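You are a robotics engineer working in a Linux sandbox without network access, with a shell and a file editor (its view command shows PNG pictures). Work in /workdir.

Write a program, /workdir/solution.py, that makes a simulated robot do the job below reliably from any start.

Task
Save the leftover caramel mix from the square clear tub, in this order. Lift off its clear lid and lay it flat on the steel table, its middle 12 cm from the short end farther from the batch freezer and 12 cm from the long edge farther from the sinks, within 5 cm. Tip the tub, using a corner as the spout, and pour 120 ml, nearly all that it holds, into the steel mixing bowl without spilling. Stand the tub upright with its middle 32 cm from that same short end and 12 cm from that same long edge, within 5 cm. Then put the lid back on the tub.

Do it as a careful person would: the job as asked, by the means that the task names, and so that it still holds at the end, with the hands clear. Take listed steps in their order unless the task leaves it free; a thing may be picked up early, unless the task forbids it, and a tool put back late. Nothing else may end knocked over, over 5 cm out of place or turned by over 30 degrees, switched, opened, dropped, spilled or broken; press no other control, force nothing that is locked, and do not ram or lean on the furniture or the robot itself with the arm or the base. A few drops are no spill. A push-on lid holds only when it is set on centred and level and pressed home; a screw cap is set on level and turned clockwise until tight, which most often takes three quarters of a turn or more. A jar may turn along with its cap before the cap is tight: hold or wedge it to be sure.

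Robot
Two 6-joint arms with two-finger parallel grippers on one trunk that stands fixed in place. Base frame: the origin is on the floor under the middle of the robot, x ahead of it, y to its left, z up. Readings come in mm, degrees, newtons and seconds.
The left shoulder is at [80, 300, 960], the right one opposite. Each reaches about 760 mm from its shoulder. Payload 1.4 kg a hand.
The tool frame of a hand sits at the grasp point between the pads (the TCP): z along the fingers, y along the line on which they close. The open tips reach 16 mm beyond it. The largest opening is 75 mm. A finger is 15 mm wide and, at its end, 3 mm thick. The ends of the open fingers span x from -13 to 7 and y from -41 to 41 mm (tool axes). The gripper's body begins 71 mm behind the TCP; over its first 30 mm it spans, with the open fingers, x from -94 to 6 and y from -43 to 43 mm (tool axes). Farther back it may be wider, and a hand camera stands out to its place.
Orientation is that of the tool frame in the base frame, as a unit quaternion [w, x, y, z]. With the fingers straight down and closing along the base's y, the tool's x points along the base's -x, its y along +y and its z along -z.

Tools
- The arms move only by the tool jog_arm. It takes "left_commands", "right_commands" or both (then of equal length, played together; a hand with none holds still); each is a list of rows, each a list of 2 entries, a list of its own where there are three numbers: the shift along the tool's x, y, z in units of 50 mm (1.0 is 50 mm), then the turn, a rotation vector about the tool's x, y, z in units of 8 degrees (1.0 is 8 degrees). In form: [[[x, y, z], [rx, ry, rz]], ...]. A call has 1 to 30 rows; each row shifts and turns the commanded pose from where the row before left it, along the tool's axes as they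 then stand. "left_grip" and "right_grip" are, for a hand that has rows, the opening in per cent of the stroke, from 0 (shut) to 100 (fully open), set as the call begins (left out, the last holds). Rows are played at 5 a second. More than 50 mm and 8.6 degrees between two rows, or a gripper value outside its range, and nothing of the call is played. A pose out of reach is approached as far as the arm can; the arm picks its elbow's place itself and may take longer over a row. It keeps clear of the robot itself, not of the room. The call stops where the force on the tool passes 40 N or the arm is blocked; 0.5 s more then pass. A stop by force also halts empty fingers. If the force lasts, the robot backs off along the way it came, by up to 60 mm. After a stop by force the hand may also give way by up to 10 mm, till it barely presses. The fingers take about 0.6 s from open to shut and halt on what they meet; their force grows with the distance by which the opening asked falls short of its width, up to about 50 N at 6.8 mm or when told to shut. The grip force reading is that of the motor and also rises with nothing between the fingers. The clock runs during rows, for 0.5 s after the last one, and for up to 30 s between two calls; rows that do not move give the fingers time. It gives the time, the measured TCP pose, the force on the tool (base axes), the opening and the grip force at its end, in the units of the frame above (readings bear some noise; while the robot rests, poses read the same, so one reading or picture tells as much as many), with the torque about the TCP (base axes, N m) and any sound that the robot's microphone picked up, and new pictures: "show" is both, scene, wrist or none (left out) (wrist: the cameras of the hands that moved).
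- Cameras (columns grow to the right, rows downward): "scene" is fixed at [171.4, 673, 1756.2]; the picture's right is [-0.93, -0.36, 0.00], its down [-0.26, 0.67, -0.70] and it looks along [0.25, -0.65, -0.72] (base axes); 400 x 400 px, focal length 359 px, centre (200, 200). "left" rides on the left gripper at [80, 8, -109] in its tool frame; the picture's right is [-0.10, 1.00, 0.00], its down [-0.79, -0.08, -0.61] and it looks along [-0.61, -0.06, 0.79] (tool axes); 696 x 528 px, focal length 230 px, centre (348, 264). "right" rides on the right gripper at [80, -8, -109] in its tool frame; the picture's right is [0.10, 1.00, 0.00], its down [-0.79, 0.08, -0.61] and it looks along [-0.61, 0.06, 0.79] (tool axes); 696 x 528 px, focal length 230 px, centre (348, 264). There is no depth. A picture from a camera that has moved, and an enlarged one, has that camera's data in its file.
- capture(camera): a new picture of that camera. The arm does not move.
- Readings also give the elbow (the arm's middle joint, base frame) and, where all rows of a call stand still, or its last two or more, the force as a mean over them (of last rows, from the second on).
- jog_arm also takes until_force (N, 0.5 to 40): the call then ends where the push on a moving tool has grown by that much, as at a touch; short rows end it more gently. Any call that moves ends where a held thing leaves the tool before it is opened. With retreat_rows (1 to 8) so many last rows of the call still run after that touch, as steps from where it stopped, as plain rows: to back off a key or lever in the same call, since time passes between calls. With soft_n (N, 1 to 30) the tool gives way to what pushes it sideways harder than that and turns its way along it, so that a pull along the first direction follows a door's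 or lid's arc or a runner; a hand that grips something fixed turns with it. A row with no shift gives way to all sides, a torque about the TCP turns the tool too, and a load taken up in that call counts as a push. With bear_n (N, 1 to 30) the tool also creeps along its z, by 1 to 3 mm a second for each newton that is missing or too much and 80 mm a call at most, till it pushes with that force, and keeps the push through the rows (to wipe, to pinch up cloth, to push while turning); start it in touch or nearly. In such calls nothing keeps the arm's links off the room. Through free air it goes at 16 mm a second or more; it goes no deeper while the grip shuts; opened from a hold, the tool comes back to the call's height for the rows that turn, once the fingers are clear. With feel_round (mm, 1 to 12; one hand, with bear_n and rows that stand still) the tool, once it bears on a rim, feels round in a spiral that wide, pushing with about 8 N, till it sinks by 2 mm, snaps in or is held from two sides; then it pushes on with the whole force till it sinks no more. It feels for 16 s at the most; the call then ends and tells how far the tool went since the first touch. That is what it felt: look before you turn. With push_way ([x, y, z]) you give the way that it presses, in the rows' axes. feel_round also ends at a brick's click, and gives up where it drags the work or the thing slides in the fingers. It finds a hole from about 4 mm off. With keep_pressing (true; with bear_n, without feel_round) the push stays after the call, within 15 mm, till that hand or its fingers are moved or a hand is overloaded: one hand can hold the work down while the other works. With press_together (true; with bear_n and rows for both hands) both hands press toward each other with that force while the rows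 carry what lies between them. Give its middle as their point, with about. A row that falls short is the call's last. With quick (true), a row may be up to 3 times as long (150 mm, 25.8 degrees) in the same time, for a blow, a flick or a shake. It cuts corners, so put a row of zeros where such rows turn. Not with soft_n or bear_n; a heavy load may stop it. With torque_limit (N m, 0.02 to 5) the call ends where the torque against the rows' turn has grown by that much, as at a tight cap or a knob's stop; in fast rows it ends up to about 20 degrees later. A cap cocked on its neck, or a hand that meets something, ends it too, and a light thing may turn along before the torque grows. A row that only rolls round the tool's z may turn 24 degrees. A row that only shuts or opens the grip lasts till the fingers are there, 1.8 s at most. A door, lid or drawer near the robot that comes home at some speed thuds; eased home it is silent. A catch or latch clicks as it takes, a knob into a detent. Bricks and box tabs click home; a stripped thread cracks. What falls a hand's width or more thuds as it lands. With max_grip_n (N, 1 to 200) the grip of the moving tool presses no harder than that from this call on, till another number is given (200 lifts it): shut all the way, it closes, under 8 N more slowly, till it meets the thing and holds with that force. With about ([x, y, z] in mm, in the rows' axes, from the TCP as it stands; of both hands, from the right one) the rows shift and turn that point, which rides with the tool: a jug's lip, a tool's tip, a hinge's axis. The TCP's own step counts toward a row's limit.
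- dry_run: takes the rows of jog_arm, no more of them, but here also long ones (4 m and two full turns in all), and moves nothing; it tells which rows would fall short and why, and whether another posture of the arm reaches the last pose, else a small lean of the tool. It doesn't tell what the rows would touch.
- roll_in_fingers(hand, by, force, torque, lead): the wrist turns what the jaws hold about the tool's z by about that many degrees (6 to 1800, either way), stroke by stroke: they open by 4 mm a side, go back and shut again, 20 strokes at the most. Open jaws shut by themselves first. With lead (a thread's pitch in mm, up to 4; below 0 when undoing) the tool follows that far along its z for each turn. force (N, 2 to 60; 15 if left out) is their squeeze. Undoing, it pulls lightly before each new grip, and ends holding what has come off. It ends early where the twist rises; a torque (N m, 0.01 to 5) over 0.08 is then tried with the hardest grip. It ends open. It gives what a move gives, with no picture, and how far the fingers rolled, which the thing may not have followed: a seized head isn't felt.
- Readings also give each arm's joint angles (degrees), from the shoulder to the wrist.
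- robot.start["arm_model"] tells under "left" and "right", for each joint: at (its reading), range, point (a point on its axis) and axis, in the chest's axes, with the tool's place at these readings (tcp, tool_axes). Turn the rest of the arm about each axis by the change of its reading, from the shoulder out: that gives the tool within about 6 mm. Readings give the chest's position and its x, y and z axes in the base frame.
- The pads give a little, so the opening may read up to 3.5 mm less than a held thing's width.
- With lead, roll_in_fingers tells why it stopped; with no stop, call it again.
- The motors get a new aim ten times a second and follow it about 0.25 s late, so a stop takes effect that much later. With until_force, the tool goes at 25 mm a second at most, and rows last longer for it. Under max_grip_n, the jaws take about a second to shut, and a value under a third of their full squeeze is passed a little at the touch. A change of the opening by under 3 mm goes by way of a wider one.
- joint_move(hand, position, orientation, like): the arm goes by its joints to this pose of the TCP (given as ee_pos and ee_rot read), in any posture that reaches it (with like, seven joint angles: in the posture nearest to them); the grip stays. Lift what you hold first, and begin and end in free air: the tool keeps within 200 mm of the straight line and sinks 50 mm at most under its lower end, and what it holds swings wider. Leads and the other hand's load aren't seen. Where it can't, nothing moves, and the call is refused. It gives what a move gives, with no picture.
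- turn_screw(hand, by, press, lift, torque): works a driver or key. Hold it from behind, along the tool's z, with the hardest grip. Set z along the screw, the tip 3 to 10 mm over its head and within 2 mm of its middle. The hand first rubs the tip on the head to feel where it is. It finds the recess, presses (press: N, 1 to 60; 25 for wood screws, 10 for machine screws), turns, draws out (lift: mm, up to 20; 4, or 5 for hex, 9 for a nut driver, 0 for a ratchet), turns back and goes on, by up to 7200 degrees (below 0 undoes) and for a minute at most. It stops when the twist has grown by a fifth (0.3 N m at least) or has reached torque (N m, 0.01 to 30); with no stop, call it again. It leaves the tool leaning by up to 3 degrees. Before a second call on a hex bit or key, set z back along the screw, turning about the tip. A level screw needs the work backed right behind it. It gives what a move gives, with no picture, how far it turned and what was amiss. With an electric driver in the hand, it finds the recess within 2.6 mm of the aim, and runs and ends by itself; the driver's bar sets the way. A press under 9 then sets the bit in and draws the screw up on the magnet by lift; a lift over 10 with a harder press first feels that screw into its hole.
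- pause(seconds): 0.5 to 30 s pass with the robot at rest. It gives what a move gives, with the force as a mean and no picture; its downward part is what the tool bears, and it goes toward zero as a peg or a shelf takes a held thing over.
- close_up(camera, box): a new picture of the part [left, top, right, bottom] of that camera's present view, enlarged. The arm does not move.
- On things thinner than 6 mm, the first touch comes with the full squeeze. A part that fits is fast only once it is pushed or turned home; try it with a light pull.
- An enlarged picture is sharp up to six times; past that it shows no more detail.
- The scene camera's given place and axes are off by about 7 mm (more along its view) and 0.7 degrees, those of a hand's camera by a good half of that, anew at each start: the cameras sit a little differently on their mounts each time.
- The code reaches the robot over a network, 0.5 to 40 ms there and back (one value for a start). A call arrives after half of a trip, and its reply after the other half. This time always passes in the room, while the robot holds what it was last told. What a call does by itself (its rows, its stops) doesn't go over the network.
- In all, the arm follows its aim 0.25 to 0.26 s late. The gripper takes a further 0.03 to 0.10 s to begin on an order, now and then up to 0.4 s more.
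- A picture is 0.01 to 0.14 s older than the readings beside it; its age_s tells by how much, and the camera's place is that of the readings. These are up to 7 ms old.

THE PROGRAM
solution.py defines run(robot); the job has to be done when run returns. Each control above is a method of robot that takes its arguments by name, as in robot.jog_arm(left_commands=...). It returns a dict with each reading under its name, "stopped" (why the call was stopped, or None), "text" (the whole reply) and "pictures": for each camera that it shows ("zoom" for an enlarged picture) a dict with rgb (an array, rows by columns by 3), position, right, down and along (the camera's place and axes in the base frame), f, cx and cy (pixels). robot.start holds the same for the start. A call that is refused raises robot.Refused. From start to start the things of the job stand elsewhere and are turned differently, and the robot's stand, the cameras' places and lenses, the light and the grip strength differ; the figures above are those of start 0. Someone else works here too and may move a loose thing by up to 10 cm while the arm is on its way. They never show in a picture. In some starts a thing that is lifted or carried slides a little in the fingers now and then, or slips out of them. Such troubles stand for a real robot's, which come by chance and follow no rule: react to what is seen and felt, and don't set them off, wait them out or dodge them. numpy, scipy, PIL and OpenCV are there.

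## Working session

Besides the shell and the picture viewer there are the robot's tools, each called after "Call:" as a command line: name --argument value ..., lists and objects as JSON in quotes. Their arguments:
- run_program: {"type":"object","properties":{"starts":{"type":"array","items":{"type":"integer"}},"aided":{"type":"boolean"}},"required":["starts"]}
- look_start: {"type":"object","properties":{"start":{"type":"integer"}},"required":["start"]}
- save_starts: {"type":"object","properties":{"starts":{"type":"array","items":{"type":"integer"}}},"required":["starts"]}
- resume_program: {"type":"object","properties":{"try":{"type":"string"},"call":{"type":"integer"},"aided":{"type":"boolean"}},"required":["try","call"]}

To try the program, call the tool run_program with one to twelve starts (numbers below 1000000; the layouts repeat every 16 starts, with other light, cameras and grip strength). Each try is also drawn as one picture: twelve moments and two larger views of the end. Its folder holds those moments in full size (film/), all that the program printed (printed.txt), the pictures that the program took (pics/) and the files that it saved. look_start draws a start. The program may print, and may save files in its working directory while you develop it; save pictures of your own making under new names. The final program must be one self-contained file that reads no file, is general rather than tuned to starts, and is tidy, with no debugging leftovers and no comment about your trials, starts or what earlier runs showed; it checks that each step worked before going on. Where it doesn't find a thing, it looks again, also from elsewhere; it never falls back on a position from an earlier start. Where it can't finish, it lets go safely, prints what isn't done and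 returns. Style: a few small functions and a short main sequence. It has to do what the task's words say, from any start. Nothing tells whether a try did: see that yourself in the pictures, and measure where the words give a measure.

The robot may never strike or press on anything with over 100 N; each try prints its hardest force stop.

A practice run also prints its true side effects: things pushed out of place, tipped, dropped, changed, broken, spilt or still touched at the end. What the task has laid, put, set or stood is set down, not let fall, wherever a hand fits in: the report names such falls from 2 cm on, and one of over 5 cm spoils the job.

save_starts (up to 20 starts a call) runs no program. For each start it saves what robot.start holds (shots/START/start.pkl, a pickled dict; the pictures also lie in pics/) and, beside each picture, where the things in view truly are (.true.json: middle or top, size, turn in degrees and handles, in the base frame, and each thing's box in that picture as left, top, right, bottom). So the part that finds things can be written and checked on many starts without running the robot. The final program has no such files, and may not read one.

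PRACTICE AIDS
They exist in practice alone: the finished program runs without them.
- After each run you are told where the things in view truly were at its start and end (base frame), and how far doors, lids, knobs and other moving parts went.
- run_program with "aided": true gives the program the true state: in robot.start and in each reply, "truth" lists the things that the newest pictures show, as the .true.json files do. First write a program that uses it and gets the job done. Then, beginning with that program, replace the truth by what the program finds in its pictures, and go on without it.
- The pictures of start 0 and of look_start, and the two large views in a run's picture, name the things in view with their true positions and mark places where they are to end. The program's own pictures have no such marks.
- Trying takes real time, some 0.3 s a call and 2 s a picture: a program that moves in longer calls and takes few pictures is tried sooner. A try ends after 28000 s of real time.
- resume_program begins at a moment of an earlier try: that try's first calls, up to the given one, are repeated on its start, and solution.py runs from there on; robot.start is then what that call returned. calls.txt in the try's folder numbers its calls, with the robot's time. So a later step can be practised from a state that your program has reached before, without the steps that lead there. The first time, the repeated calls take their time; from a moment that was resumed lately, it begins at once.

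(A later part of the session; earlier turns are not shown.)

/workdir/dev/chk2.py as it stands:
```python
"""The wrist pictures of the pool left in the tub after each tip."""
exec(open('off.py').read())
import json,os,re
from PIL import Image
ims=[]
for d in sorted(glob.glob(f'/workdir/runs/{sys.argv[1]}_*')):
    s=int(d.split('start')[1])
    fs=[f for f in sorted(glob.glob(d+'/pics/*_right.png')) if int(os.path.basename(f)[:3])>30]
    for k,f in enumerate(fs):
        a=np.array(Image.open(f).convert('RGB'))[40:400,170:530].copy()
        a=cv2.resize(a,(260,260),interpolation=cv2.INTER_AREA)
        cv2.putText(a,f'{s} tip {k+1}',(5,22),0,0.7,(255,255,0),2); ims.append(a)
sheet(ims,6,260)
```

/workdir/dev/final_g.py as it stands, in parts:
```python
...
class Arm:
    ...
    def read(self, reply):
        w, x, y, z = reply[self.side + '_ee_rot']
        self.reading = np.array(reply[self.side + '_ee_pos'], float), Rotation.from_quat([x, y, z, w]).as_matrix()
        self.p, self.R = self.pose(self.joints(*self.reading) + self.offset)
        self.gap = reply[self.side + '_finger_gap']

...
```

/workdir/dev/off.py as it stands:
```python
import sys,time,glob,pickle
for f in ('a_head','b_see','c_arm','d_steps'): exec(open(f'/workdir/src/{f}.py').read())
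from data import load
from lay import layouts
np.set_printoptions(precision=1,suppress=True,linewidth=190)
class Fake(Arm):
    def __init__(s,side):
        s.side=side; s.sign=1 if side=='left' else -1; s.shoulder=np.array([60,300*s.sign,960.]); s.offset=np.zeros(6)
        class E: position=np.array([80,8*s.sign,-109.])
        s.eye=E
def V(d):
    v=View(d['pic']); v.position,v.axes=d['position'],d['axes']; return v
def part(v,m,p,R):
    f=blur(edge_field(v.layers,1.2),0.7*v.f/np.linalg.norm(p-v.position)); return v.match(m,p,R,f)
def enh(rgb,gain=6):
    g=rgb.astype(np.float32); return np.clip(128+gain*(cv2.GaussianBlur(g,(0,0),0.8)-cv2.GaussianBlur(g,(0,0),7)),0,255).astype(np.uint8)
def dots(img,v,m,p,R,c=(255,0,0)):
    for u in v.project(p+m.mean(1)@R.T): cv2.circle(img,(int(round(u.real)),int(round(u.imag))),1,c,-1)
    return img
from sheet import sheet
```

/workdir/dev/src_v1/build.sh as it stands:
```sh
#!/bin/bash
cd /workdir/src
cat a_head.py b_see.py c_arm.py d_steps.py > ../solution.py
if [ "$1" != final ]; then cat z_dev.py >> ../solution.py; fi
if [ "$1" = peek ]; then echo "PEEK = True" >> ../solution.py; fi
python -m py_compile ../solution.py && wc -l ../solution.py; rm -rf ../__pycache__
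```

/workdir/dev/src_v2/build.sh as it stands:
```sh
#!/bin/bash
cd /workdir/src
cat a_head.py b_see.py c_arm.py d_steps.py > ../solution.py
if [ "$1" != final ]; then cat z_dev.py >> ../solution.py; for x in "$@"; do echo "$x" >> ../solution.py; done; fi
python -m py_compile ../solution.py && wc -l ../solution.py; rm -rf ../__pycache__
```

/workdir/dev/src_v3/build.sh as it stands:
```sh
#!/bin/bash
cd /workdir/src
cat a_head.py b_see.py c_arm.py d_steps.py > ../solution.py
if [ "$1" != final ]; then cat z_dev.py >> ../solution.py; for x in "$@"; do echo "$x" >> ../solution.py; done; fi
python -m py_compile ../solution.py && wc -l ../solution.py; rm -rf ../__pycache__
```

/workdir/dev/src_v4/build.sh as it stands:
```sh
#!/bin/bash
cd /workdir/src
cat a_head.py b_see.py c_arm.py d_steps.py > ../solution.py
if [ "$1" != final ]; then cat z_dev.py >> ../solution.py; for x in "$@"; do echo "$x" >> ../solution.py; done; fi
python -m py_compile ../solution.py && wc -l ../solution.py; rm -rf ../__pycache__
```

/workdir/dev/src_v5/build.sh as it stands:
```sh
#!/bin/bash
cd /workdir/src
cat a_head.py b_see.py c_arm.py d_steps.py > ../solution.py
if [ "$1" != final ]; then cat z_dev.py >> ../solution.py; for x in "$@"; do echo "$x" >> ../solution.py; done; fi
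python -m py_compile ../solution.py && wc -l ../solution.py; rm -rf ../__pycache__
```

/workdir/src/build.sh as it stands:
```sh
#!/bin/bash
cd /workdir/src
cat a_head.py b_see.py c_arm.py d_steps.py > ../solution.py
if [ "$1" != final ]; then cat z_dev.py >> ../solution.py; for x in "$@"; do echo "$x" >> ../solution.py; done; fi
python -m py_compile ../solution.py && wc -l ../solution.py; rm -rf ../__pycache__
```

Call:
resume_program --try "058_start801" --call 62

```text
start 801: the program ran to its end; ended at 108 s after 23 calls; force stops 0; side effects: none; picture: runs/072_start801/film.png
truly, at the start (base frame, mm): pan lid middle [594.0, 71.0, 996.0], turned -178.0 degrees; prep table front edge top [654.0, -85.0, 890.0], turned -90.0 degrees; clear tub middle [594.0, 71.0, 940.0], turned -178.0 degrees; steel mixing bowl middle [639.0, -260.0, 952.0], turned -83.0 degrees; ice cream scoop middle [825.0, 310.0, 903.0], turned -86.0 degrees
truly, at the end (base frame, mm): pan lid middle [646.0, 331.0, 899.0], turned 180.0 degrees; prep table front edge top [654.0, -85.0, 890.0], turned -90.0 degrees; clear tub middle [602.0, 69.0, 940.0], turned 180.0 degrees; steel mixing bowl middle [639.0, -260.0, 952.0], turned -83.0 degrees
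gap 15.6 force 54.8
lifted
```

Call:
resume_program --try "058_start801" --call 62

```text
start 801: the program ran to its end; ended at 94 s after 10 calls; force stops 0; side effects: none; picture: runs/073_start801/film.png
truly, at the start (base frame, mm): pan lid middle [594.0, 71.0, 996.0], turned -178.0 degrees; prep table front edge top [654.0, -85.0, 890.0], turned -90.0 degrees; clear tub middle [594.0, 71.0, 940.0], turned -178.0 degrees; steel mixing bowl middle [639.0, -260.0, 952.0], turned -83.0 degrees; ice cream scoop middle [825.0, 310.0, 903.0], turned -86.0 degrees
truly, at the end (base frame, mm): pan lid middle [646.0, 331.0, 899.0], turned 180.0 degrees; prep table front edge top [654.0, -85.0, 890.0], turned -90.0 degrees; clear tub middle [596.0, 79.0, 940.0], turned -175.0 degrees; steel mixing bowl middle [639.0, -260.0, 952.0], turned -83.0 degrees
gap 15.6 force 54.8
the right hand lost what it held
```

Call:
resume_program --try "058_start801" --call 62

```text
start 801: the program ran to its end; ended at 96 s after 11 calls; force stops 0; side effects: none; picture: runs/074_start801/film.png
truly, at the start (base frame, mm): pan lid middle [594.0, 71.0, 996.0], turned -178.0 degrees; prep table front edge top [654.0, -85.0, 890.0], turned -90.0 degrees; clear tub middle [594.0, 71.0, 940.0], turned -178.0 degrees; steel mixing bowl middle [639.0, -260.0, 952.0], turned -83.0 degrees; ice cream scoop middle [825.0, 310.0, 903.0], turned -86.0 degrees
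truly, at the end (base frame, mm): pan lid middle [646.0, 331.0, 899.0], turned 180.0 degrees; prep table front edge top [654.0, -85.0, 890.0], turned -90.0 degrees; clear tub middle [622.0, 16.0, 940.0], turned 163.0 degrees; steel mixing bowl middle [639.0, -260.0, 952.0], turned -83.0 degrees
gap 15.6 force 54.8
the right arm stopped: stopped in row 3 (right hand): the held thing left the tool; the commanded pose is now the measured one
```

Call:
resume_program --try "058_start805" --call 97

```text
start 805: the program ran to its end; ended at 140 s after 18 calls; force stops 0; side effects: none; picture: runs/075_start805/film.png
truly, at the start (base frame, mm): pan lid middle [558.0, 53.0, 996.0], turned 4.0 degrees; prep table front edge top [454.0, -135.0, 890.0], turned -90.0 degrees; clear tub middle [558.0, 53.0, 940.0], turned 4.0 degrees; steel mixing bowl middle [439.0, -251.0, 952.0], turned -7.0 degrees; ice cream scoop middle [625.0, 260.0, 903.0], turned -86.0 degrees
truly, at the end (base frame, mm): pan lid middle [454.0, 302.0, 899.0], turned 0.0 degrees; prep table front edge top [454.0, -135.0, 890.0], turned -90.0 degrees; clear tub middle [569.0, 12.0, 940.0], turned 2.0 degrees; steel mixing bowl middle [439.0, -251.0, 952.0], turned -7.0 degrees
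gap 15.3 force 57.7
lifted
```

Call:
resume_program --try "058_start805" --call 97

```text
start 805: the program ran to its end; ended at 146 s after 27 calls; force stops 0; side effects: none; picture: runs/076_start805/film.png
truly, at the start (base frame, mm): pan lid middle [558.0, 53.0, 996.0], turned 4.0 degrees; prep table front edge top [454.0, -135.0, 890.0], turned -90.0 degrees; clear tub middle [558.0, 53.0, 940.0], turned 4.0 degrees; steel mixing bowl middle [439.0, -251.0, 952.0], turned -7.0 degrees; ice cream scoop middle [625.0, 260.0, 903.0], turned -86.0 degrees
truly, at the end (base frame, mm): pan lid middle [454.0, 302.0, 899.0], turned 0.0 degrees; prep table front edge top [454.0, -135.0, 890.0], turned -90.0 degrees; clear tub middle [559.0, 54.0, 940.0], turned 4.0 degrees; steel mixing bowl middle [439.0, -251.0, 952.0], turned -7.0 degrees
gap 15.3 force 57.7
lifted
```

Call:
resume_program --try "032_start423" --call 62

```text
start 423: the program ran to its end; ended at 103 s after 24 calls; force stops 0; side effects: none; picture: runs/077_start423/film.png
truly, at the start (base frame, mm): pan lid middle [452.0, 83.0, 996.0], turned 173.0 degrees; clear tub middle [452.0, 83.0, 940.0], turned 173.0 degrees; steel mixing bowl middle [485.0, -267.0, 952.0], turned 95.0 degrees; ice cream scoop middle [675.0, 310.0, 903.0], turned -86.0 degrees
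truly, at the end (base frame, mm): pan lid middle [502.0, 344.0, 899.0], turned 180.0 degrees; prep table front edge top [504.0, -85.0, 890.0], turned -90.0 degrees; clear tub middle [454.0, 89.0, 940.0], turned 173.0 degrees; steel mixing bowl middle [485.0, -267.0, 952.0], turned 95.0 degrees
gap 15.7 force 52.6
lifted
```

Call:
resume_program --try "036_start614" --call 62

```text
start 614: the program ran to its end; ended at 106 s after 24 calls; force stops 0; side effects: none; picture: runs/078_start614/film.png
truly, at the start (base frame, mm): pan lid middle [430.0, -33.0, 996.0], turned 172.0 degrees; prep table front edge top [454.0, -185.0, 890.0], turned -90.0 degrees; clear tub middle [430.0, -33.0, 940.0], turned 172.0 degrees; steel mixing bowl middle [442.0, -298.0, 952.0], turned -91.0 degrees; ice cream scoop middle [625.0, 210.0, 903.0], turned -86.0 degrees
truly, at the end (base frame, mm): pan lid middle [457.0, 245.0, 899.0], turned 180.0 degrees; prep table front edge top [454.0, -185.0, 890.0], turned -90.0 degrees; clear tub middle [432.0, -30.0, 940.0], turned 172.0 degrees; steel mixing bowl middle [442.0, -298.0, 952.0], turned -91.0 degrees
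gap 15.3 force 50.1
lifted
```

```bash
cd /workdir && src/build.sh final; for r in $(ls -d runs/* | tail -8); do echo == $r; grep -B2 "PRINT the\|PRINT lifted" $r/log.txt | cut -c1-150; done
```

```text
944 ../solution.py
== runs/071_start801
[  7  88.4]    r lift_test lift_tub [ 571.9    1.7 1116.1] err [  3.    0.3 -17. ] rot [-0.7  1.5  0.4] gap 16.1 room 5
[  9  90.7]    r <module> lift_test [ 571.9    1.7 1116.1] err [-1.5 -1.2  2.1] rot [-0.   0.3  0.1] gap 16.1 room 5
[  9  90.7] PRINT lifted
== runs/072_start801
[  7  88.5]    r lift_test lift_tub [ 571.9    1.7 1116.1] err [  3.1  -0.2 -19.7] rot [-0.9  1.8  0.6] gap 15.6 room 5
[  9  90.8]    r <module> lift_test [ 571.9    1.7 1116.1] err [-0.5 -1.6  3.3] rot [ 0.4 -0.3 -0.3] gap 15.6 room 5
[  9  90.8] PRINT lifted
== runs/073_start801
[  4  84.4]    r lift_test lift_tub [ 611.9    1.7 1001.1] err [-14.4  -9.6 -28. ] rot [-3.4  5.4 -0.1] gap 15.5 room 30
[  5  85.6]    r lift_test lift_tub [ 621.4    7.6 1052. ] err [0. 0. 0.] rot [0. 0. 0.] gap 7.0 room 21
[  5  85.6] PRINT the right hand lost what it held
== runs/074_start801
[  6  87.6] REPLY right joints allow a turn about the tool's z of: [80.0, -150.0] / stopped in row 3 (right hand): the held thing left the tool; the c
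[  6  87.6]    r lift_test lift_tub [ 620.1    7.9 1102.3] err [0. 0. 0.] rot [0. 0. 0.] gap 8.4 room 9
[  6  87.6] PRINT the right arm stopped: stopped in row 3 (right hand): the held thing left the tool; the commanded pose is now the measured one
== runs/075_start805
[  7 125.7]    r lift_test lift_tub [ 576.3   -8.8 1120.9] err [-4.1 -4.7 -0.1] rot [-1.3  0.5  0.3] gap 12.0 room 10
[  9 127.9]    r <module> lift_test [ 576.3   -8.8 1120.9] err [-0.  -1.9  1.4] rot [-0.6  0.1 -0.1] gap 12.0 room 10
[  9 127.9] PRINT lifted
== runs/076_start805
[  7 125.1]    r lift_test lift_tub [ 576.3   -8.8 1120.9] err [-4.6 -4.2 14.4] rot [ 0.6 -1.3  0. ] gap 15.3 room 10
[  9 127.4]    r <module> lift_test [ 576.3   -8.8 1120.9] err [-0.3 -0.5  3. ] rot [ 0.1 -0.1 -0.2] gap 15.3 room 10
[  9 127.4] PRINT lifted
== runs/077_start423
[  7  83.8]    r lift_test lift_tub [ 457.1   26.5 1131.2] err [-5.  -4.8 12.9] rot [ 0.7 -0.9  0.2] gap 15.6 room 37
[  9  86.0]    r <module> lift_test [ 457.1   26.5 1131.2] err [-0.3 -0.2 -0.3] rot [-0.4  0.2  0.1] gap 15.7 room 37
[  9  86.0] PRINT lifted
== runs/078_start614
[  7  86.5]    r lift_test lift_tub [ 431.3  -96.9 1115.4] err [-2.8 -2.7  7.3] rot [ 0.7 -1.  -0.1] gap 15.3 room 54
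[  9  88.8]    r <module> lift_test [ 431.3  -96.9 1115.4] err [-0.1 -0.7 -0.8] rot [0.  0.3 0. ] gap 15.3 room 54
[  9  88.8] PRINT lifted
```

```bash
cd /workdir && wc -l solution.py && cmp solution.py dev/final_g.py && python3 -c "import ast;ast.parse(open('solution.py').read())" && ls; ls -d */ | head -50
```

```text
944 solution.py
dev
pics
runs
shots
solution.py
src
start0
dev/
pics/
runs/
shots/
src/
start0/
```

Call:
run_program --starts '[900,901,902,903,904,905,906,907,908,909,910,911]'

```text
start 900: the program ran to its end; ended at 222 s after 166 calls; force stops 0; side effects: none; picture: runs/079_start900/film.png
truly, at the start (base frame, mm): pan lid middle [589.0, -56.0, 996.0], turned -10.0 degrees; clear tub middle [589.0, -56.0, 940.0], turned -10.0 degrees; steel mixing bowl middle [586.0, -355.0, 952.0], turned 5.0 degrees; ice cream scoop middle [775.0, 260.0, 903.0], turned -86.0 degrees
truly, at the end (base frame, mm): pan lid middle [589.0, 105.0, 996.0], turned -20.0 degrees; prep table front edge top [604.0, -135.0, 890.0], turned -90.0 degrees; clear tub middle [588.0, 106.0, 940.0], turned -20.0 degrees; steel mixing bowl middle [586.0, -355.0, 952.0], turned 5.0 degrees
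Trouble: the left hand missed its hold
Done.

start 901: the program ran to its end; ended at 179 s after 136 calls; force stops 0; side effects: none; picture: runs/079_start901/film.png
truly, at the start (base frame, mm): pan lid middle [558.0, 53.0, 996.0], turned 4.0 degrees; prep table front edge top [454.0, -135.0, 890.0], turned -90.0 degrees; clear tub middle [558.0, 53.0, 940.0], turned 4.0 degrees; steel mixing bowl middle [439.0, -251.0, 952.0], turned -7.0 degrees; ice cream scoop middle [625.0, 260.0, 903.0], turned -86.0 degrees
truly, at the end (base frame, mm): pan lid middle [459.0, 99.0, 996.0], turned -21.0 degrees; prep table front edge top [454.0, -135.0, 890.0], turned -90.0 degrees; clear tub middle [457.0, 99.0, 940.0], turned -21.0 degrees; steel mixing bowl middle [439.0, -251.0, 952.0], turned -7.0 degrees
truly, parts that move: kitchen scale tare button slides from 0 (shut) to 2 (open) mm: -0 at the start, -0 to -0 on the way, -0 at the end
Done.

start 902: the program ran to its end; ended at 322 s after 262 calls; force stops 0; side effects: none; picture: runs/079_start902/film.png
truly, at the start (base frame, mm): pan lid middle [430.0, -33.0, 996.0], turned 172.0 degrees; prep table front edge top [454.0, -185.0, 890.0], turned -90.0 degrees; clear tub middle [430.0, -33.0, 940.0], turned 172.0 degrees; steel mixing bowl middle [442.0, -298.0, 952.0], turned -91.0 degrees; ice cream scoop middle [625.0, 210.0, 903.0], turned -86.0 degrees
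truly, at the end (base frame, mm): pan lid middle [452.0, 43.0, 996.0], turned 161.0 degrees; prep table front edge top [454.0, -185.0, 890.0], turned -90.0 degrees; clear tub middle [450.0, 43.0, 940.0], turned 161.0 degrees; steel mixing bowl middle [442.0, -298.0, 952.0], turned -92.0 degrees
truly, parts that move: kitchen scale tare button slides from 0 (shut) to 2 (open) mm: -0 at the start, -0 to -0 on the way, -0 at the end
Trouble: the left hand missed its hold
Done.

start 903: the program ran to its end; ended at 254 s after 182 calls; force stops 0; side effects: none; picture: runs/079_start903/film.png
truly, at the start (base frame, mm): pan lid middle [452.0, 83.0, 996.0], turned 173.0 degrees; prep table front edge top [504.0, -85.0, 890.0], turned -90.0 degrees; clear tub middle [452.0, 83.0, 940.0], turned 173.0 degrees; steel mixing bowl middle [485.0, -267.0, 952.0], turned 95.0 degrees; ice cream scoop middle [675.0, 310.0, 903.0], turned -86.0 degrees
truly, at the end (base frame, mm): pan lid middle [513.0, 138.0, 996.0], turned 153.0 degrees; prep table front edge top [504.0, -85.0, 890.0], turned -90.0 degrees; clear tub middle [513.0, 139.0, 940.0], turned 153.0 degrees; steel mixing bowl middle [485.0, -267.0, 952.0], turned 95.0 degrees
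truly, parts that move: kitchen scale tare button slides from 0 (shut) to 2 (open) mm: -0 at the start, -0 to -0 on the way, -0 at the end
Trouble: the left hand lost what it held
Done.

start 904: the program ran to its end; ended at 255 s after 175 calls; force stops 0; side effects: none; picture: runs/079_start904/film.png
truly, at the start (base frame, mm): pan lid middle [614.0, 4.0, 996.0], turned 91.0 degrees; prep table front edge top [604.0, -135.0, 890.0], turned -90.0 degrees; clear tub middle [614.0, 4.0, 940.0], turned 91.0 degrees; steel mixing bowl middle [595.0, -320.0, 952.0], turned -87.0 degrees; ice cream scoop middle [775.0, 260.0, 903.0], turned -86.0 degrees
truly, at the end (base frame, mm): pan lid middle [616.0, 97.0, 996.0], turned 149.0 degrees; prep table front edge top [604.0, -135.0, 890.0], turned -90.0 degrees; clear tub middle [615.0, 99.0, 940.0], turned 149.0 degrees; steel mixing bowl middle [595.0, -320.0, 952.0], turned -87.0 degrees
truly, parts that move: kitchen scale tare button slides from 0 (shut) to 2 (open) mm: -0 at the start, -0 to -0 on the way, -0 at the end
Done.

start 905: the program ran to its end; ended at 232 s after 167 calls; force stops 0; side effects: none; picture: runs/079_start905/film.png
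truly, at the start (base frame, mm): pan lid middle [555.0, -7.0, 996.0], turned -174.0 degrees; prep table front edge top [504.0, -135.0, 890.0], turned -90.0 degrees; clear tub middle [555.0, -7.0, 940.0], turned -174.0 degrees; steel mixing bowl middle [495.0, -253.0, 952.0], turned 179.0 degrees; ice cream scoop middle [675.0, 260.0, 903.0], turned -86.0 degrees
truly, at the end (base frame, mm): pan lid middle [515.0, 93.0, 996.0], turned 155.0 degrees; prep table front edge top [504.0, -135.0, 890.0], turned -90.0 degrees; clear tub middle [515.0, 95.0, 940.0], turned 155.0 degrees; steel mixing bowl middle [495.0, -253.0, 952.0], turned 179.0 degrees
truly, parts that move: kitchen scale tare button slides from 0 (shut) to 2 (open) mm: -0 at the start, -0 to -0 on the way, -0 at the end
Done.

start 906: the program ran to its end; ended at 180 s after 134 calls; force stops 0; side effects: none; picture: runs/079_start906/film.png
truly, at the start (base frame, mm): pan lid middle [470.0, 3.0, 996.0], turned 1.0 degrees; prep table front edge top [504.0, -135.0, 890.0], turned -90.0 degrees; clear tub middle [470.0, 3.0, 940.0], turned 1.0 degrees; steel mixing bowl middle [490.0, -293.0, 952.0], turned 173.0 degrees; ice cream scoop middle [675.0, 260.0, 903.0], turned -86.0 degrees
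truly, at the end (base frame, mm): pan lid middle [501.0, 105.0, 996.0], turned -19.0 degrees; prep table front edge top [504.0, -135.0, 890.0], turned -90.0 degrees; clear tub middle [500.0, 107.0, 940.0], turned -19.0 degrees; steel mixing bowl middle [490.0, -293.0, 952.0], turned 173.0 degrees
truly, parts that move: kitchen scale tare button slides from 0 (shut) to 2 (open) mm: -0 at the start, -0 to -0 on the way, -0 at the end
Done.

start 907: the program ran to its end; ended at 177 s after 139 calls; force stops 0; side effects: none; picture: runs/079_start907/film.png
truly, at the start (base frame, mm): pan lid middle [458.0, 20.0, 996.0], turned 4.0 degrees; prep table front edge top [504.0, -135.0, 890.0], turned -90.0 degrees; clear tub middle [458.0, 20.0, 940.0], turned 4.0 degrees; steel mixing bowl middle [530.0, -240.0, 952.0], turned -90.0 degrees; ice cream scoop middle [675.0, 260.0, 903.0], turned -86.0 degrees
truly, at the end (base frame, mm): pan lid middle [496.0, 107.0, 996.0], turned -20.0 degrees; prep table front edge top [504.0, -135.0, 890.0], turned -90.0 degrees; clear tub middle [496.0, 108.0, 940.0], turned -20.0 degrees; steel mixing bowl middle [530.0, -240.0, 952.0], turned -90.0 degrees
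truly, parts that move: kitchen scale tare button slides from 0 (shut) to 2 (open) mm: -0 at the start, -0 to -0 on the way, -0 at the end
Done.

start 908: the program ran to its end; ended at 260 s after 175 calls; force stops 0; side effects: none; picture: runs/079_start908/film.png
truly, at the start (base frame, mm): pan lid middle [566.0, -16.0, 996.0], turned -82.0 degrees; prep table front edge top [504.0, -135.0, 890.0], turned -90.0 degrees; clear tub middle [566.0, -16.0, 940.0], turned -82.0 degrees; steel mixing bowl middle [490.0, -297.0, 952.0], turned -175.0 degrees; ice cream scoop middle [675.0, 260.0, 903.0], turned -86.0 degrees
truly, at the end (base frame, mm): pan lid middle [512.0, 115.0, 996.0], turned -54.0 degrees; prep table front edge top [504.0, -135.0, 890.0], turned -90.0 degrees; clear tub middle [512.0, 117.0, 940.0], turned -54.0 degrees; steel mixing bowl middle [490.0, -297.0, 952.0], turned -175.0 degrees
truly, parts that move: kitchen scale tare button slides from 0 (shut) to 2 (open) mm: -0 at the start, -0 to -0 on the way, -0 at the end
Done.

start 909: the program ran to its end; ended at 205 s after 146 calls; force stops 0; side effects: none; picture: runs/079_start909/film.png
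truly, at the start (base frame, mm): pan lid middle [515.0, 88.0, 996.0], turned 175.0 degrees; prep table front edge top [454.0, -85.0, 890.0], turned -90.0 degrees; clear tub middle [515.0, 88.0, 940.0], turned 175.0 degrees; steel mixing bowl middle [445.0, -277.0, 952.0], turned 178.0 degrees; ice cream scoop middle [625.0, 310.0, 903.0], turned -86.0 degrees
truly, at the end (base frame, mm): pan lid middle [466.0, 158.0, 996.0], turned 159.0 degrees; prep table front edge top [454.0, -85.0, 890.0], turned -90.0 degrees; clear tub middle [466.0, 159.0, 940.0], turned 159.0 degrees; steel mixing bowl middle [445.0, -277.0, 952.0], turned 177.0 degrees
truly, parts that move: kitchen scale tare button slides from 0 (shut) to 2 (open) mm: -0 at the start, -0 to -0 on the way, -0 at the end
Done.

start 910: the program ran to its end; ended at 277 s after 211 calls; force stops 0; side effects: none; picture: runs/079_start910/film.png
truly, at the start (base frame, mm): pan lid middle [459.0, -5.0, 996.0], turned 175.0 degrees; prep table front edge top [504.0, -135.0, 890.0], turned -90.0 degrees; clear tub middle [459.0, -5.0, 940.0], turned 175.0 degrees; steel mixing bowl middle [530.0, -240.0, 952.0], turned -90.0 degrees; ice cream scoop middle [675.0, 260.0, 903.0], turned -86.0 degrees
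truly, at the end (base frame, mm): pan lid middle [499.0, 101.0, 996.0], turned 160.0 degrees; prep table front edge top [504.0, -135.0, 890.0], turned -90.0 degrees; clear tub middle [498.0, 103.0, 940.0], turned 160.0 degrees; steel mixing bowl middle [621.0, -209.0, 952.0], turned -89.0 degrees
truly, parts that move: kitchen scale tare button slides from 0 (shut) to 2 (open) mm: -0 at the start, -0 to -0 on the way, -0 at the end
Trouble: the tub could not be brought over the bowl
Done.

start 911: the program ran to its end; ended at 216 s after 161 calls; force stops 0; side effects: none; picture: runs/079_start911/film.png
truly, at the start (base frame, mm): pan lid middle [617.0, 35.0, 996.0], turned -174.0 degrees; prep table front edge top [504.0, -135.0, 890.0], turned -90.0 degrees; clear tub middle [617.0, 35.0, 940.0], turned -174.0 degrees; steel mixing bowl middle [530.0, -240.0, 952.0], turned -90.0 degrees; ice cream scoop middle [675.0, 260.0, 903.0], turned -86.0 degrees
truly, at the end (base frame, mm): pan lid middle [506.0, 101.0, 996.0], turned 160.0 degrees; prep table front edge top [504.0, -135.0, 890.0], turned -90.0 degrees; clear tub middle [505.0, 102.0, 940.0], turned 160.0 degrees; steel mixing bowl middle [530.0, -240.0, 952.0], turned -90.0 degrees
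truly, parts that move: kitchen scale tare button slides from 0 (shut) to 2 (open) mm: -0 at the start, -0 to -0 on the way, -0 at the end
Done.
```

```bash
cd /workdir/dev && python3 chk.py 079 && cp ../pics/a.png ../pics/c079_lid.png && python3 chk2.py 079 && cp ../pics/a.png ../pics/c079_pool.png; cat ../runs/079_start910/printed.txt
```

```text
900 frame 99 s (pour 108) lid match 0.51 off goal [-28.2  -8.8] pool in bowl 8277
901 frame 90 s (pour 99) lid match 0.34 off goal [  5.6 -12.6] pool in bowl 8578
902 frame 103 s (pour 103) lid match 0.36 off goal [-1.2 -3.6] pool in bowl 6853
903 frame 131 s (pour 138) lid match 0.23 off goal [-47.2   1.6] pool in bowl 6701
904 frame 130 s (pour 137) lid match 0.37 off goal [-6.6 -7.5] pool in bowl 5631
905 frame 123 s (pour 136) lid match 0.52 off goal [9.6 0. ] pool in bowl 4492
906 frame 88 s (pour 102) lid match 0.24 off goal [3.4 0.1] pool in bowl 4298
907 frame 87 s (pour 101) lid match 0.31 off goal [74.  47.5] pool in bowl 8447
908 frame 133 s (pour 140) lid match 0.58 off goal [1.6 1. ] pool in bowl 19892
909 frame 96 s (pour 103) lid match 0.28 off goal [-46.7  22.3] pool in bowl 4701
910 frame 166 s (pour 186) lid match 0.28 off goal [10.7  8.2] pool in bowl 0
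911 frame 123 s (pour 137) lid match 0.2 off goal [ -2.  -14.6] pool in bowl 9301
Trouble: the tub could not be brought over the bowl
Done.
```

```bash
cd /workdir && sed -n 1,420p solution.py
```

```text
"""Takes the lid off the clear tub, pours the caramel into the bowl, stands the tub at its place and closes it.

Lengths are in mm and angles in degrees, in the base frame. A pose is a pair (position, rotation matrix);
a thing's position is the middle of its underside, and its x axis runs along its longer side.
"""
import itertools

import cv2
import numpy as np
from scipy.ndimage import map_coordinates, maximum_filter, median_filter
from scipy.optimize import minimize
from scipy.spatial.transform import Rotation

TABLE = 890.0                               # height of the table top
LID_PLACE = np.array([118, -120, 0])        # from the table's near left corner
TUB_PLACE = np.array([120, -320, 0])
SEAT = np.array([0, 0, 97])                 # the seated lid, from the tub
CARRY = TABLE + 163                         # height of the hand that carries the lid
TABLE_LEAN = 55                             # a hand that leans more has its camera on the table
FULL, REST, MOST_REST = 135, 12, 15         # ml in the tub: at first, after pouring, and at most after pouring
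MOST_MISSING = 25                           # ml that a tub may seem to lack after a slip; more is a spill
LEFT_AREA, RIGHT_AREA = (520, 20), (520, -280)      # middles of the areas that the hands' cameras search first
UP = np.array([0, 0, 1.0])


class Trouble(Exception):
    """A step did not go as it should."""


# ---------------------------------------------------------------- geometry

def spin(vector):
    return cv2.Rodrigues(np.radians(np.array(vector, float)))[0]


def turn(axis, angle):
    return spin(np.eye(3)['xyz'.index(axis)] * angle)


def rotvec(R):
    return Rotation.from_matrix(R).as_rotvec(degrees=True)


def heading(R, near=0):
    """The direction of a thing's long side, the way round that lies nearest to the given one."""
    return (np.degrees(np.arctan2(R[1, 0], R[0, 0])) - near + 90) % 180 - 90 + near


def apart(a, b):
    return np.hypot(*(a - b)[:2])


def away(p, other, distance, most=np.inf):
    """The level shift that takes a point at least that far from another."""
    return (p - other) * [1, 1, 0] / apart(p, other) * np.clip(distance - apart(p, other), 0, most)


def between(a, b, step, turn_step):
    """Evenly spaced poses from a to b, without a."""
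    w = rotvec(a[1].T @ b[1])
    n = int(np.ceil(max(np.linalg.norm(b[0] - a[0]) / step, np.linalg.norm(w) / turn_step, 1e-6)))
    return [(a[0] + (b[0] - a[0]) * k / n, a[1] @ spin(w * k / n)) for k in range(1, n + 1)]


def hand(azimuth, lean):
    """Fingers leaning forward from straight down, closing across the azimuth."""
    return turn('z', azimuth) @ turn('y', 180 - lean)


# ---------------------------------------------------------------- seeing

def polyline(points, step=5.0):
    """A line cut into equal pieces, as an array of [start, end] pairs."""
    points = np.array(points, float)
    run = np.r_[0, np.cumsum(np.linalg.norm(np.diff(points, axis=0), axis=1))]
    at = np.linspace(0, run[-1], int(run[-1] / step) + 1)
    cut = np.stack([np.interp(at, run, c) for c in points.T], 1)
    return np.stack([cut[:-1], cut[1:]], 1)


def outline(a, b, r, z):
    """A level rectangle with half sides a and b and corner radius r."""
    t = np.radians(np.arange(1, 362, 2))
    return polyline(np.c_[np.sign(np.cos(t)) * (a - r) + r * np.cos(t),
                          np.sign(np.sin(t)) * (b - r) + r * np.sin(t), z + 0 * t])


HANDLE = polyline([[-30, -9.3, 17], [30, -9.3, 17], [30, 9.3, 17], [-30, 9.3, 17], [-30, -9.3, 17]], 2.5)
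HANDLE_FROM_BEHIND = np.concatenate([polyline([[-41, y, 5], [-30, y, 17], [30, y, 17]], 3) for y in (-9.2, 9.2)] +
                                    [polyline([[x, -9.2, z], [x, 9.2, z]], 1) for x, z in ((-41, 5), (31, 17))])
LID = np.concatenate([outline(88, 81, 35, 4), outline(71, 64, 19, 4), HANDLE])
RIM = np.concatenate([outline(88, 81, 35, 99), outline(73.5, 66.5, 20, 99)])
CARAMEL = outline(66, 59, 21, 14)
FULL_TUB = np.concatenate([RIM, CARAMEL])
CLOSED_TUB = np.concatenate([LID + SEAT, CARAMEL])
BODY = np.concatenate([outline(62, 55, 18, 2), outline(67, 60, 20, 10), outline(72.5, 65.5, 20, 80)])[:, 0]
BOWL = outline(129, 129, 129, 123)


def edge_field(layers, sigma):
    """Each pixel's edge direction as a doubled angle; faint edges count nearly as much as strong ones."""
    smooth = cv2.GaussianBlur(layers, (0, 0), sigma)
    along = cv2.Sobel(smooth, -1, 0, 1) - 1j * cv2.Sobel(smooth, -1, 1, 0)
    power = (np.abs(along) ** 2).sum(2)
    if np.isnan(power).all():
        return np.zeros(power.shape, np.complex64)
    noise = np.nanpercentile(power, 30) + 0.01
    return (np.nan_to_num((along ** 2).sum(2)) / (np.nan_to_num(power) + 12 * noise)).astype(np.complex64)


def blur(field, sigma):
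    return cv2.GaussianBlur(field.real, (0, 0), sigma) + 1j * cv2.GaussianBlur(field.imag, (0, 0), sigma)


class View:
    """A picture and its camera. Pixels are complex numbers: column + row * 1j."""

    def __init__(self, picture):
        self.rgb = picture['rgb']
        self.position = np.array(picture['position'], float)
        self.axes = np.array([picture[k] for k in ('right', 'down', 'along')], float).T
        self.f, self.centre = picture['f'], complex(picture['cx'] - 0.5, picture['cy'] - 0.5)
        self.fields = None
        self.layers = self.rgb.astype(np.float32) @ np.float32([[0.33, 0.15], [0.34, 0], [0.33, -0.15]])

    def carry(self, old, new):
        """Moves the camera as it would ride from the old pose to the new."""
        R = new[1] @ old[1].T
        self.position, self.axes = new[0] + R @ (self.position - old[0]), R @ self.axes
        return self

    def project(self, points):
        d = (points - self.position) @ self.axes
        return self.centre + self.f * (d[..., 0] + 1j * d[..., 1]) / np.maximum(d[..., 2], 1)

    def lines(self):
        """The straight lines in the picture: the normals of their planes of sight, and their lengths."""
        grey = cv2.cvtColor(self.rgb, cv2.COLOR_RGB2GRAY)
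        ends = cv2.createLineSegmentDetector(cv2.LSD_REFINE_STD, 0.8, 0.6, 1.0).detect(grey)[0].reshape(-1, 2, 2)
        column, row = ends.mean(1).T
        gripper = (row > 225) & (abs(column - 348) < 215) & (map_coordinates(grey, [row, column], order=0) < 70)
        length = np.linalg.norm(ends[:, 0] - ends[:, 1], axis=1)
        u = (ends @ [1, 1j] - self.centre) / self.f
        rays = np.stack([u.real, u.imag, np.ones(u.shape)], -1) @ self.axes.T
        normals = np.cross(rays[:, 0], rays[:, 1])
        keep = (length > 18) & ~gripper
        return (normals / np.linalg.norm(normals, axis=1, keepdims=True))[keep], length[keep]

    def edges_on_plane(self, xs, ys, z):
        """The edge field of the picture laid onto a level plane; rows run along y."""
        u = self.project(np.stack([*np.meshgrid(xs, ys), np.full((len(ys), len(xs)), z)], -1))
        pixels = self.f * (xs[1] - xs[0]) / np.linalg.norm([xs.mean(), ys.mean(), z] - self.position)
        smooth = cv2.GaussianBlur(self.layers, (0, 0), max(0.3, pixels / 2))
        flat = cv2.remap(smooth, np.float32(u.real), np.float32(u.imag), cv2.INTER_CUBIC, borderValue=(np.nan,) * 2)
        return edge_field(flat, 1.0)

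    def search(self, model, near, reach):
        """The likeliest upright poses of a model within reach of a point."""
        n, pad, yaws = int(reach / 2), 70, np.arange(0, 180, 4)
        grid = np.arange(-2 * (n + pad), 2 * (n + pad) + 1.0)
        middles, ways = model.mean(1), (model[:, 1] - model[:, 0]) @ [1, 1j, 0]
        fields = {z: blur(self.edges_on_plane(near[0] + grid, near[1] + grid, near[2] + z), 2.0)[::2, ::2]
                  for z in set(middles[:, 2])}
        votes = np.zeros((len(yaws), 2 * n + 1, 2 * n + 1), np.float32)
        for vote, twist in zip(votes, np.exp(1j * np.radians(yaws))):
            for at, way, z in zip(middles @ [1, 1j, 0] * twist / 2, ways * twist, middles[:, 2]):
                i, j = pad + round(at.imag), pad + round(at.real)
                vote += (fields[z][i:i + 2 * n + 1, j:j + 2 * n + 1] * np.complex64(way.conjugate() / way)).real
        peaks = np.argwhere(votes == maximum_filter(votes, (5, 5, 5), mode='wrap'))
        best = peaks[np.argsort(-votes[tuple(peaks.T)])[:6]]
        return [(near + [2 * (j - n), 2 * (i - n), 0], turn('z', yaws[k])) for k, i, j in best]

    def focus(self, p):
        """Prepares a coarse and a fine edge field for things at a point's distance."""
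        sharp = edge_field(self.layers, 1.2)
        self.fields = [blur(sharp, mm * self.f / np.linalg.norm(p - self.position)) for mm in (2.0, 0.7)]

    def match(self, model, p, R, fine=True):
        """How well the picture's edges run along the model's, up to 1."""
        u = self.project(p + model @ R.T)
        at, way = u.mean(-1), u[..., 1] - u[..., 0]
        return (map_coordinates(self.fields[fine], [at.imag, at.real], order=1) * way.conj() / way).real.mean(-1)

    def fit(self, model, guesses):
        """Refines the guessed poses in all six freedoms; gives the best as (match, position, rotation)."""
        self.focus(guesses[0][0])
        pivot, found = model.mean((0, 1)), []
        for p, R in guesses:
            def shifted(x):
                turned = spin(x[3:] / 2) @ R
                return p + x[:3] + (R - turned) @ pivot, turned

            def cost(x, fine):
                return np.sum((x[2:5] / [12, 5, 5]) ** 2) - 100 * self.match(model, *shifted(x), fine)

            x = np.zeros(6)
            for fine in (False, True):
                x = minimize(cost, x, (fine,), 'L-BFGS-B', options=dict(eps=0.05, maxiter=30, ftol=1e-4)).x
            found.append((self.match(model, *shifted(x)), *shifted(x)))
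        return max(found, key=lambda f: f[0])

    def shift_of(self, model, p, R, reach):
        """The level shift of a pose at which a model matches best; a near match is favoured."""
        shifts = np.mgrid[-reach:reach:141j, -reach:reach:141j, 0:1].reshape(3, -1).T
        self.focus(p)
        matches = self.match(model, (p + shifts)[:, None, None], R)
        return shifts[np.argmax(matches * (100 - np.linalg.norm(shifts, axis=1).clip(0, 15)))]

    def tub_shift(self, p, R, reach):
        """Where the tub stands, from a pose; judged by its outline below the rim, which no lid hides."""
        u = self.project(p + BODY @ R.T)
        hull = BODY[cv2.convexHull(np.float32(np.c_[u.real, u.imag]), returnPoints=False).ravel()]
        line = polyline(np.r_[hull, hull[:1]])
        return self.shift_of(line[line[..., 2].max(1) < 75], p, R, reach)

    def caramel_area(self, point):
        """The area in square mm of the caramel-coloured patch at a point."""
        rgb = cv2.GaussianBlur(self.rgb, (0, 0), 1).astype(float)
        warmth = (rgb[..., 0] - rgb[..., 2]) / (rgb.sum(2) + 30)
        patches = cv2.connectedComponents(np.uint8(warmth > np.median(warmth) + 0.055), connectivity=4)[1]
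        mm = np.linalg.norm(point - self.position) / self.f
        rows, columns = np.indices(patches.shape)
        near = patches[(np.abs(columns + 1j * rows - self.project(point)) * mm < 25) & (patches > 0)]
        return (patches == np.bincount(near).argmax()).sum() * mm ** 2 if len(near) else 0


def upright(model, p, R):
    """A fitted pose with its slight tilt taken out, about the model's top."""
    top = UP * model[..., 2].max()
    return p + R @ top - top, turn('z', heading(R))


def table_corner(views, tub):
    """The table's near left corner: going outward from the tub, the first long lines that two views share."""
    def first_line(at, supports):
        sharp = [maximum_filter(s - np.maximum(median_filter(s, 41), 0), 9) for s in supports]
        shared = np.flatnonzero(np.sort(sharp, 0)[-2] > 0.35)
        if not len(shared):
            raise Trouble("the table's edges were not found")
        around = slice(shared[0], shared[0] + 12)
        return at[around][np.sum(supports, 0)[around].argmax()]

    xs, ys = tub[0] - np.arange(30, 450, 2.0), tub[1] + np.arange(-100, 330, 2.0)
    x = first_line(xs, [-v.edges_on_plane(xs[::-1], ys, tub[2]).real.mean(0)[::-1] for v in views])
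    xs, ys = x + np.arange(20, 400, 2.0), tub[1] + np.arange(150, 750, 2.0)
    y = first_line(ys, [v.edges_on_plane(xs, ys, tub[2]).real.mean(1) for v in views])
    return np.array([x, y, tub[2]])


# ---------------------------------------------------------------- arms

LOW = np.array([-140, -88, 30, -88, -88, -118.0])       # base, shoulder, elbow, wrist pitch, yaw, roll
HIGH = np.array([140, 118, 175, 88, 88, 118.0])
LINKS = np.array([264, 252.3, 74])
ELBOW_ZERO = 13.75
WRIST = np.array([-43.7, 0, -166.3])                    # from the TCP, in tool axes
GRIPPER = np.array([*itertools.product((-13,), (-30, 30), (16, -15, -45)),                  # fingers, body, camera
                    *itertools.product((6, -20, -45, -70), (-43, 43), (-71, -101)), (90, -20, -109), (90, 20, -109)])
PARK = [-10, -26, 80, 82, 0, 0]                         # of the left arm; the right one mirrors it
LOOKOUTS = [[-15, -40, 115, 65, 0, 0], [5, -30, 90, 80, 0, 0], [-35, -15, 75, 78, 0, 0]]


class Arm:
    """One arm with its camera. It learns how far its wrist is from the readings and its joints from their aims."""

    def __init__(self, robot, side):
        self.robot, self.side, self.sign = robot, side, 1 if side == 'left' else -1
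        self.shoulder = np.array([60, 300 * self.sign, 960.0])
        self.offset = np.zeros(6)
        self.picked, self.width, self.doubted = None, 0, np.zeros(3)
        self.read(robot.start)
        self.command = self.reading
        self.settle()
        self.eye = View(robot.start['pictures'][side]).carry(self.reading, (np.zeros(3), np.eye(3)))

    def pose(self, q):
        slopes = np.radians(np.cumsum(q[1:4]) - [0, ELBOW_ZERO, 0])
        R = turn('z', q[0]) @ turn('y', sum(q[1:4])) @ turn('x', q[4]) @ turn('z', q[5])
        wrist = turn('z', q[0]) @ [20 + LINKS @ np.sin(slopes), 0, LINKS @ np.cos(slopes)]
        return self.shoulder + wrist - R @ WRIST, R

    def joints(self, p, R):
        """The joint angles for a pose; beyond the arm's length the elbow reads straight."""
        w = p + R @ WRIST - self.shoulder
        base = np.degrees(np.arctan2(w[1], w[0]))
        M = turn('z', -base) @ R
        slope = np.arctan2(M[0, 2], M[2, 2]) % (2 * np.pi)
        (a, b, c), r, h = LINKS, np.hypot(w[0], w[1]) - 20, w[2]
        r, h = r - c * np.sin(slope), h - c * np.cos(slope)
        bend = np.arccos(np.clip((r * r + h * h - a * a - b * b) / (2 * a * b), -1, 1))
        shoulder = np.degrees(np.arctan2(r, h) - np.arctan2(b * np.sin(bend), a + b * np.cos(bend)))
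        elbow = np.degrees(bend) + ELBOW_ZERO
        yaw, roll = np.degrees([-np.arcsin(np.clip(M[1, 2], -1, 1)), np.arctan2(M[1, 0], M[1, 1])])
        return np.array([base, shoulder, elbow, np.degrees(slope) - shoulder - elbow, yaw, roll])

    def room(self, *poses):
        """How far the joints stay from their limits at these poses."""
        q = np.array([self.joints(*pose) for pose in poses]) - self.offset
        return min((q - LOW).min(), (HIGH - q).min())

    def read(self, reply):
        w, x, y, z = reply[self.side + '_ee_rot']
        self.reading = np.array(reply[self.side + '_ee_pos'], float), Rotation.from_quat([x, y, z, w]).as_matrix()
        self.p, self.R = self.pose(self.joints(*self.reading) + self.offset)
        self.gap = reply[self.side + '_finger_gap']

    def settle(self):
        """Takes where the hand has come to rest as its aim."""
        self.aim = self.p, self.R
        self.lag = self.joints(*self.command) - self.joints(*self.aim)

    def follow(self, poses, step=30, turn_step=6, learn=1.0, slack=np.inf, opening=None, rest=0):
        """Moves in straight lines through the poses; gives False if the hand is held up by more than the slack.

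        Pass learn=0 where the hand touches something.
        """
        way = [self.aim]
        for goal in poses:
            way += between(way[-1], goal, step, turn_step)
        if poses and self.room(*way[1:]) < min(-2, self.room(way[0]) - 0.5):
            raise Trouble(f'the {self.side} hand cannot reach {way[-1][0].round()}')
        rows, command = [], self.command
        for aim in way[1:]:
            q = np.clip(self.joints(*aim) + self.lag, LOW + [0, 1, -8, 1, 1, 1], HIGH - 1)
            for p, R in between(command, self.pose(q), 48, 8):
                rows.append([(command[1].T @ (p - command[0]) / 50).tolist(), (rotvec(command[1].T @ R) / 8).tolist()])
                command = p, R
        rows += [[[0, 0, 0], [0, 0, 0]]] * rest
        grip = {} if opening is None else {self.side + '_grip': opening / 0.75}
        for i in range(0, len(rows), 30):
            reply = self.robot.jog_arm(**{self.side + '_commands': rows[i:i + 30]}, **grip)
            self.read(reply)
            if reply['stopped'] or poses and 'out of reach' in reply['text']:
                self.command = self.reading
                self.settle()
                raise Trouble(f"the {self.side} arm stopped: {reply['stopped'] or 'out of reach'}")
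        self.aim, self.command = way[-1], command
        if self.picked and not self.holds():
            self.settle()
            raise Trouble(f'the {self.side} hand lost what it held')
        if self.p[2] - self.aim[0][2] > slack:
            return False
        self.lag += learn * (self.joints(*command) - self.joints(self.p, self.R) - self.lag)
        return True

    def move(self, p, R=None, **how):
        return self.follow([(p, self.aim[1] if R is None else R)], **how)

    def shift(self, by, **how):
        self.move(self.aim[0] + by, **how)

    def swing(self, p, R, **how):
        """Goes to a pose by turning the joints evenly."""
        a, b = self.joints(*self.aim), self.joints(p, R)
        self.follow([self.pose(a + (b - a) * k / 4) for k in range(1, 5)], **how)

    def posture(self, q):
        self.swing(*self.pose(np.multiply(q, [self.sign, 1, 1, 1, 1, 1]) + self.offset))

    def raised(self, pose, by):
        """The pose lifted, and drawn in as far as the arm's reach asks; never to the right, where the bowl is."""
        inward = np.maximum(self.shoulder - pose[0], [-np.inf, 0, 0]) * [1, 1, 0]
        options = [(pose[0] + UP * by + inward / np.linalg.norm(inward) * back, pose[1]) for back in range(0, 200, 10)]
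        return next((high for high in options if self.room(high) > 3), None) or max(options, key=self.room)

    def lower(self, p, R):
        """Comes down on a pose, and a little beyond if need be; tells whether the hand came to rest on something."""
        self.move(*self.raised((p, R), 64), step=20, learn=0.8)
        height, free = 48, self.move(*self.raised((p, R), 48), step=8, learn=0.7, slack=16)
        while height > -20:
            step, before = 12 if free and height > 12 else 4, self.p[2]
            height -= step
            goal = self.raised((p, R), height) if height > 12 else (p + UP * height, R)
            free = self.move(*goal, step=6, learn=0.7 * (free and height >= 12), slack=5 + max(height, 0) / 5)
            if not free and step == 4 and before - self.p[2] < 1:
                return True
        return self.p[2] - self.aim[0][2] > 12

    def grip(self, opening):
        self.follow([], opening=opening, rest=4, learn=0)

    def grasp(self, least, most):
        """Squeezes fully, but does not shut: fingers that caught a slipping tub by its thin rim would tip it over."""
        self.grip(8)
        if not least < self.gap < most:
            raise Trouble(f'the {self.side} hand missed its hold')
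        self.picked, self.width = (self.p, self.aim[1]), self.gap

    def holds(self):
        return self.picked and abs(self.gap - self.width) < 4

    def let_go(self):
        """Opens the fingers and draws the hand out along them, then up clear of the things."""
        self.picked = None
        self.grip(66)
        self.settle()
        across = self.R[:, 1]
        out = self.p + 65 * (UP - across * across[2]), self.R
        self.move(*self.raised(out, 0), step=9, learn=0.5)
        self.move(*self.raised(out, max(TABLE + 180 - out[0][2], 0)))

    def withdraw(self):
        """Puts back what the hand still holds, lets go and parks."""
        if self.holds():
            self.move(*self.raised(self.picked, 155))
            self.lower(*self.picked)
        if self.picked or self.p[2] < TABLE + 170:
            self.let_go()
        self.posture(PARK)

    def view(self, points=None):
        """A picture from the hand's camera, enlarged around the points if there are any."""
        if points is None:
            picture = self.robot.capture(camera=self.side)['pictures'][self.side]
        else:
            u = self.eye.project((points - self.p) @ self.R).ravel()
            size = np.array(self.eye.rgb.shape[1::-1])
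            low, high = np.clip([[u.real.min(), u.imag.min()], [u.real.max(), u.imag.max()]], 0, size)
            half = size / 2 * np.clip(((high - low) / size).max(), 0.2, 1)
            middle = np.clip((low + high) / 2, half, size - half)
```

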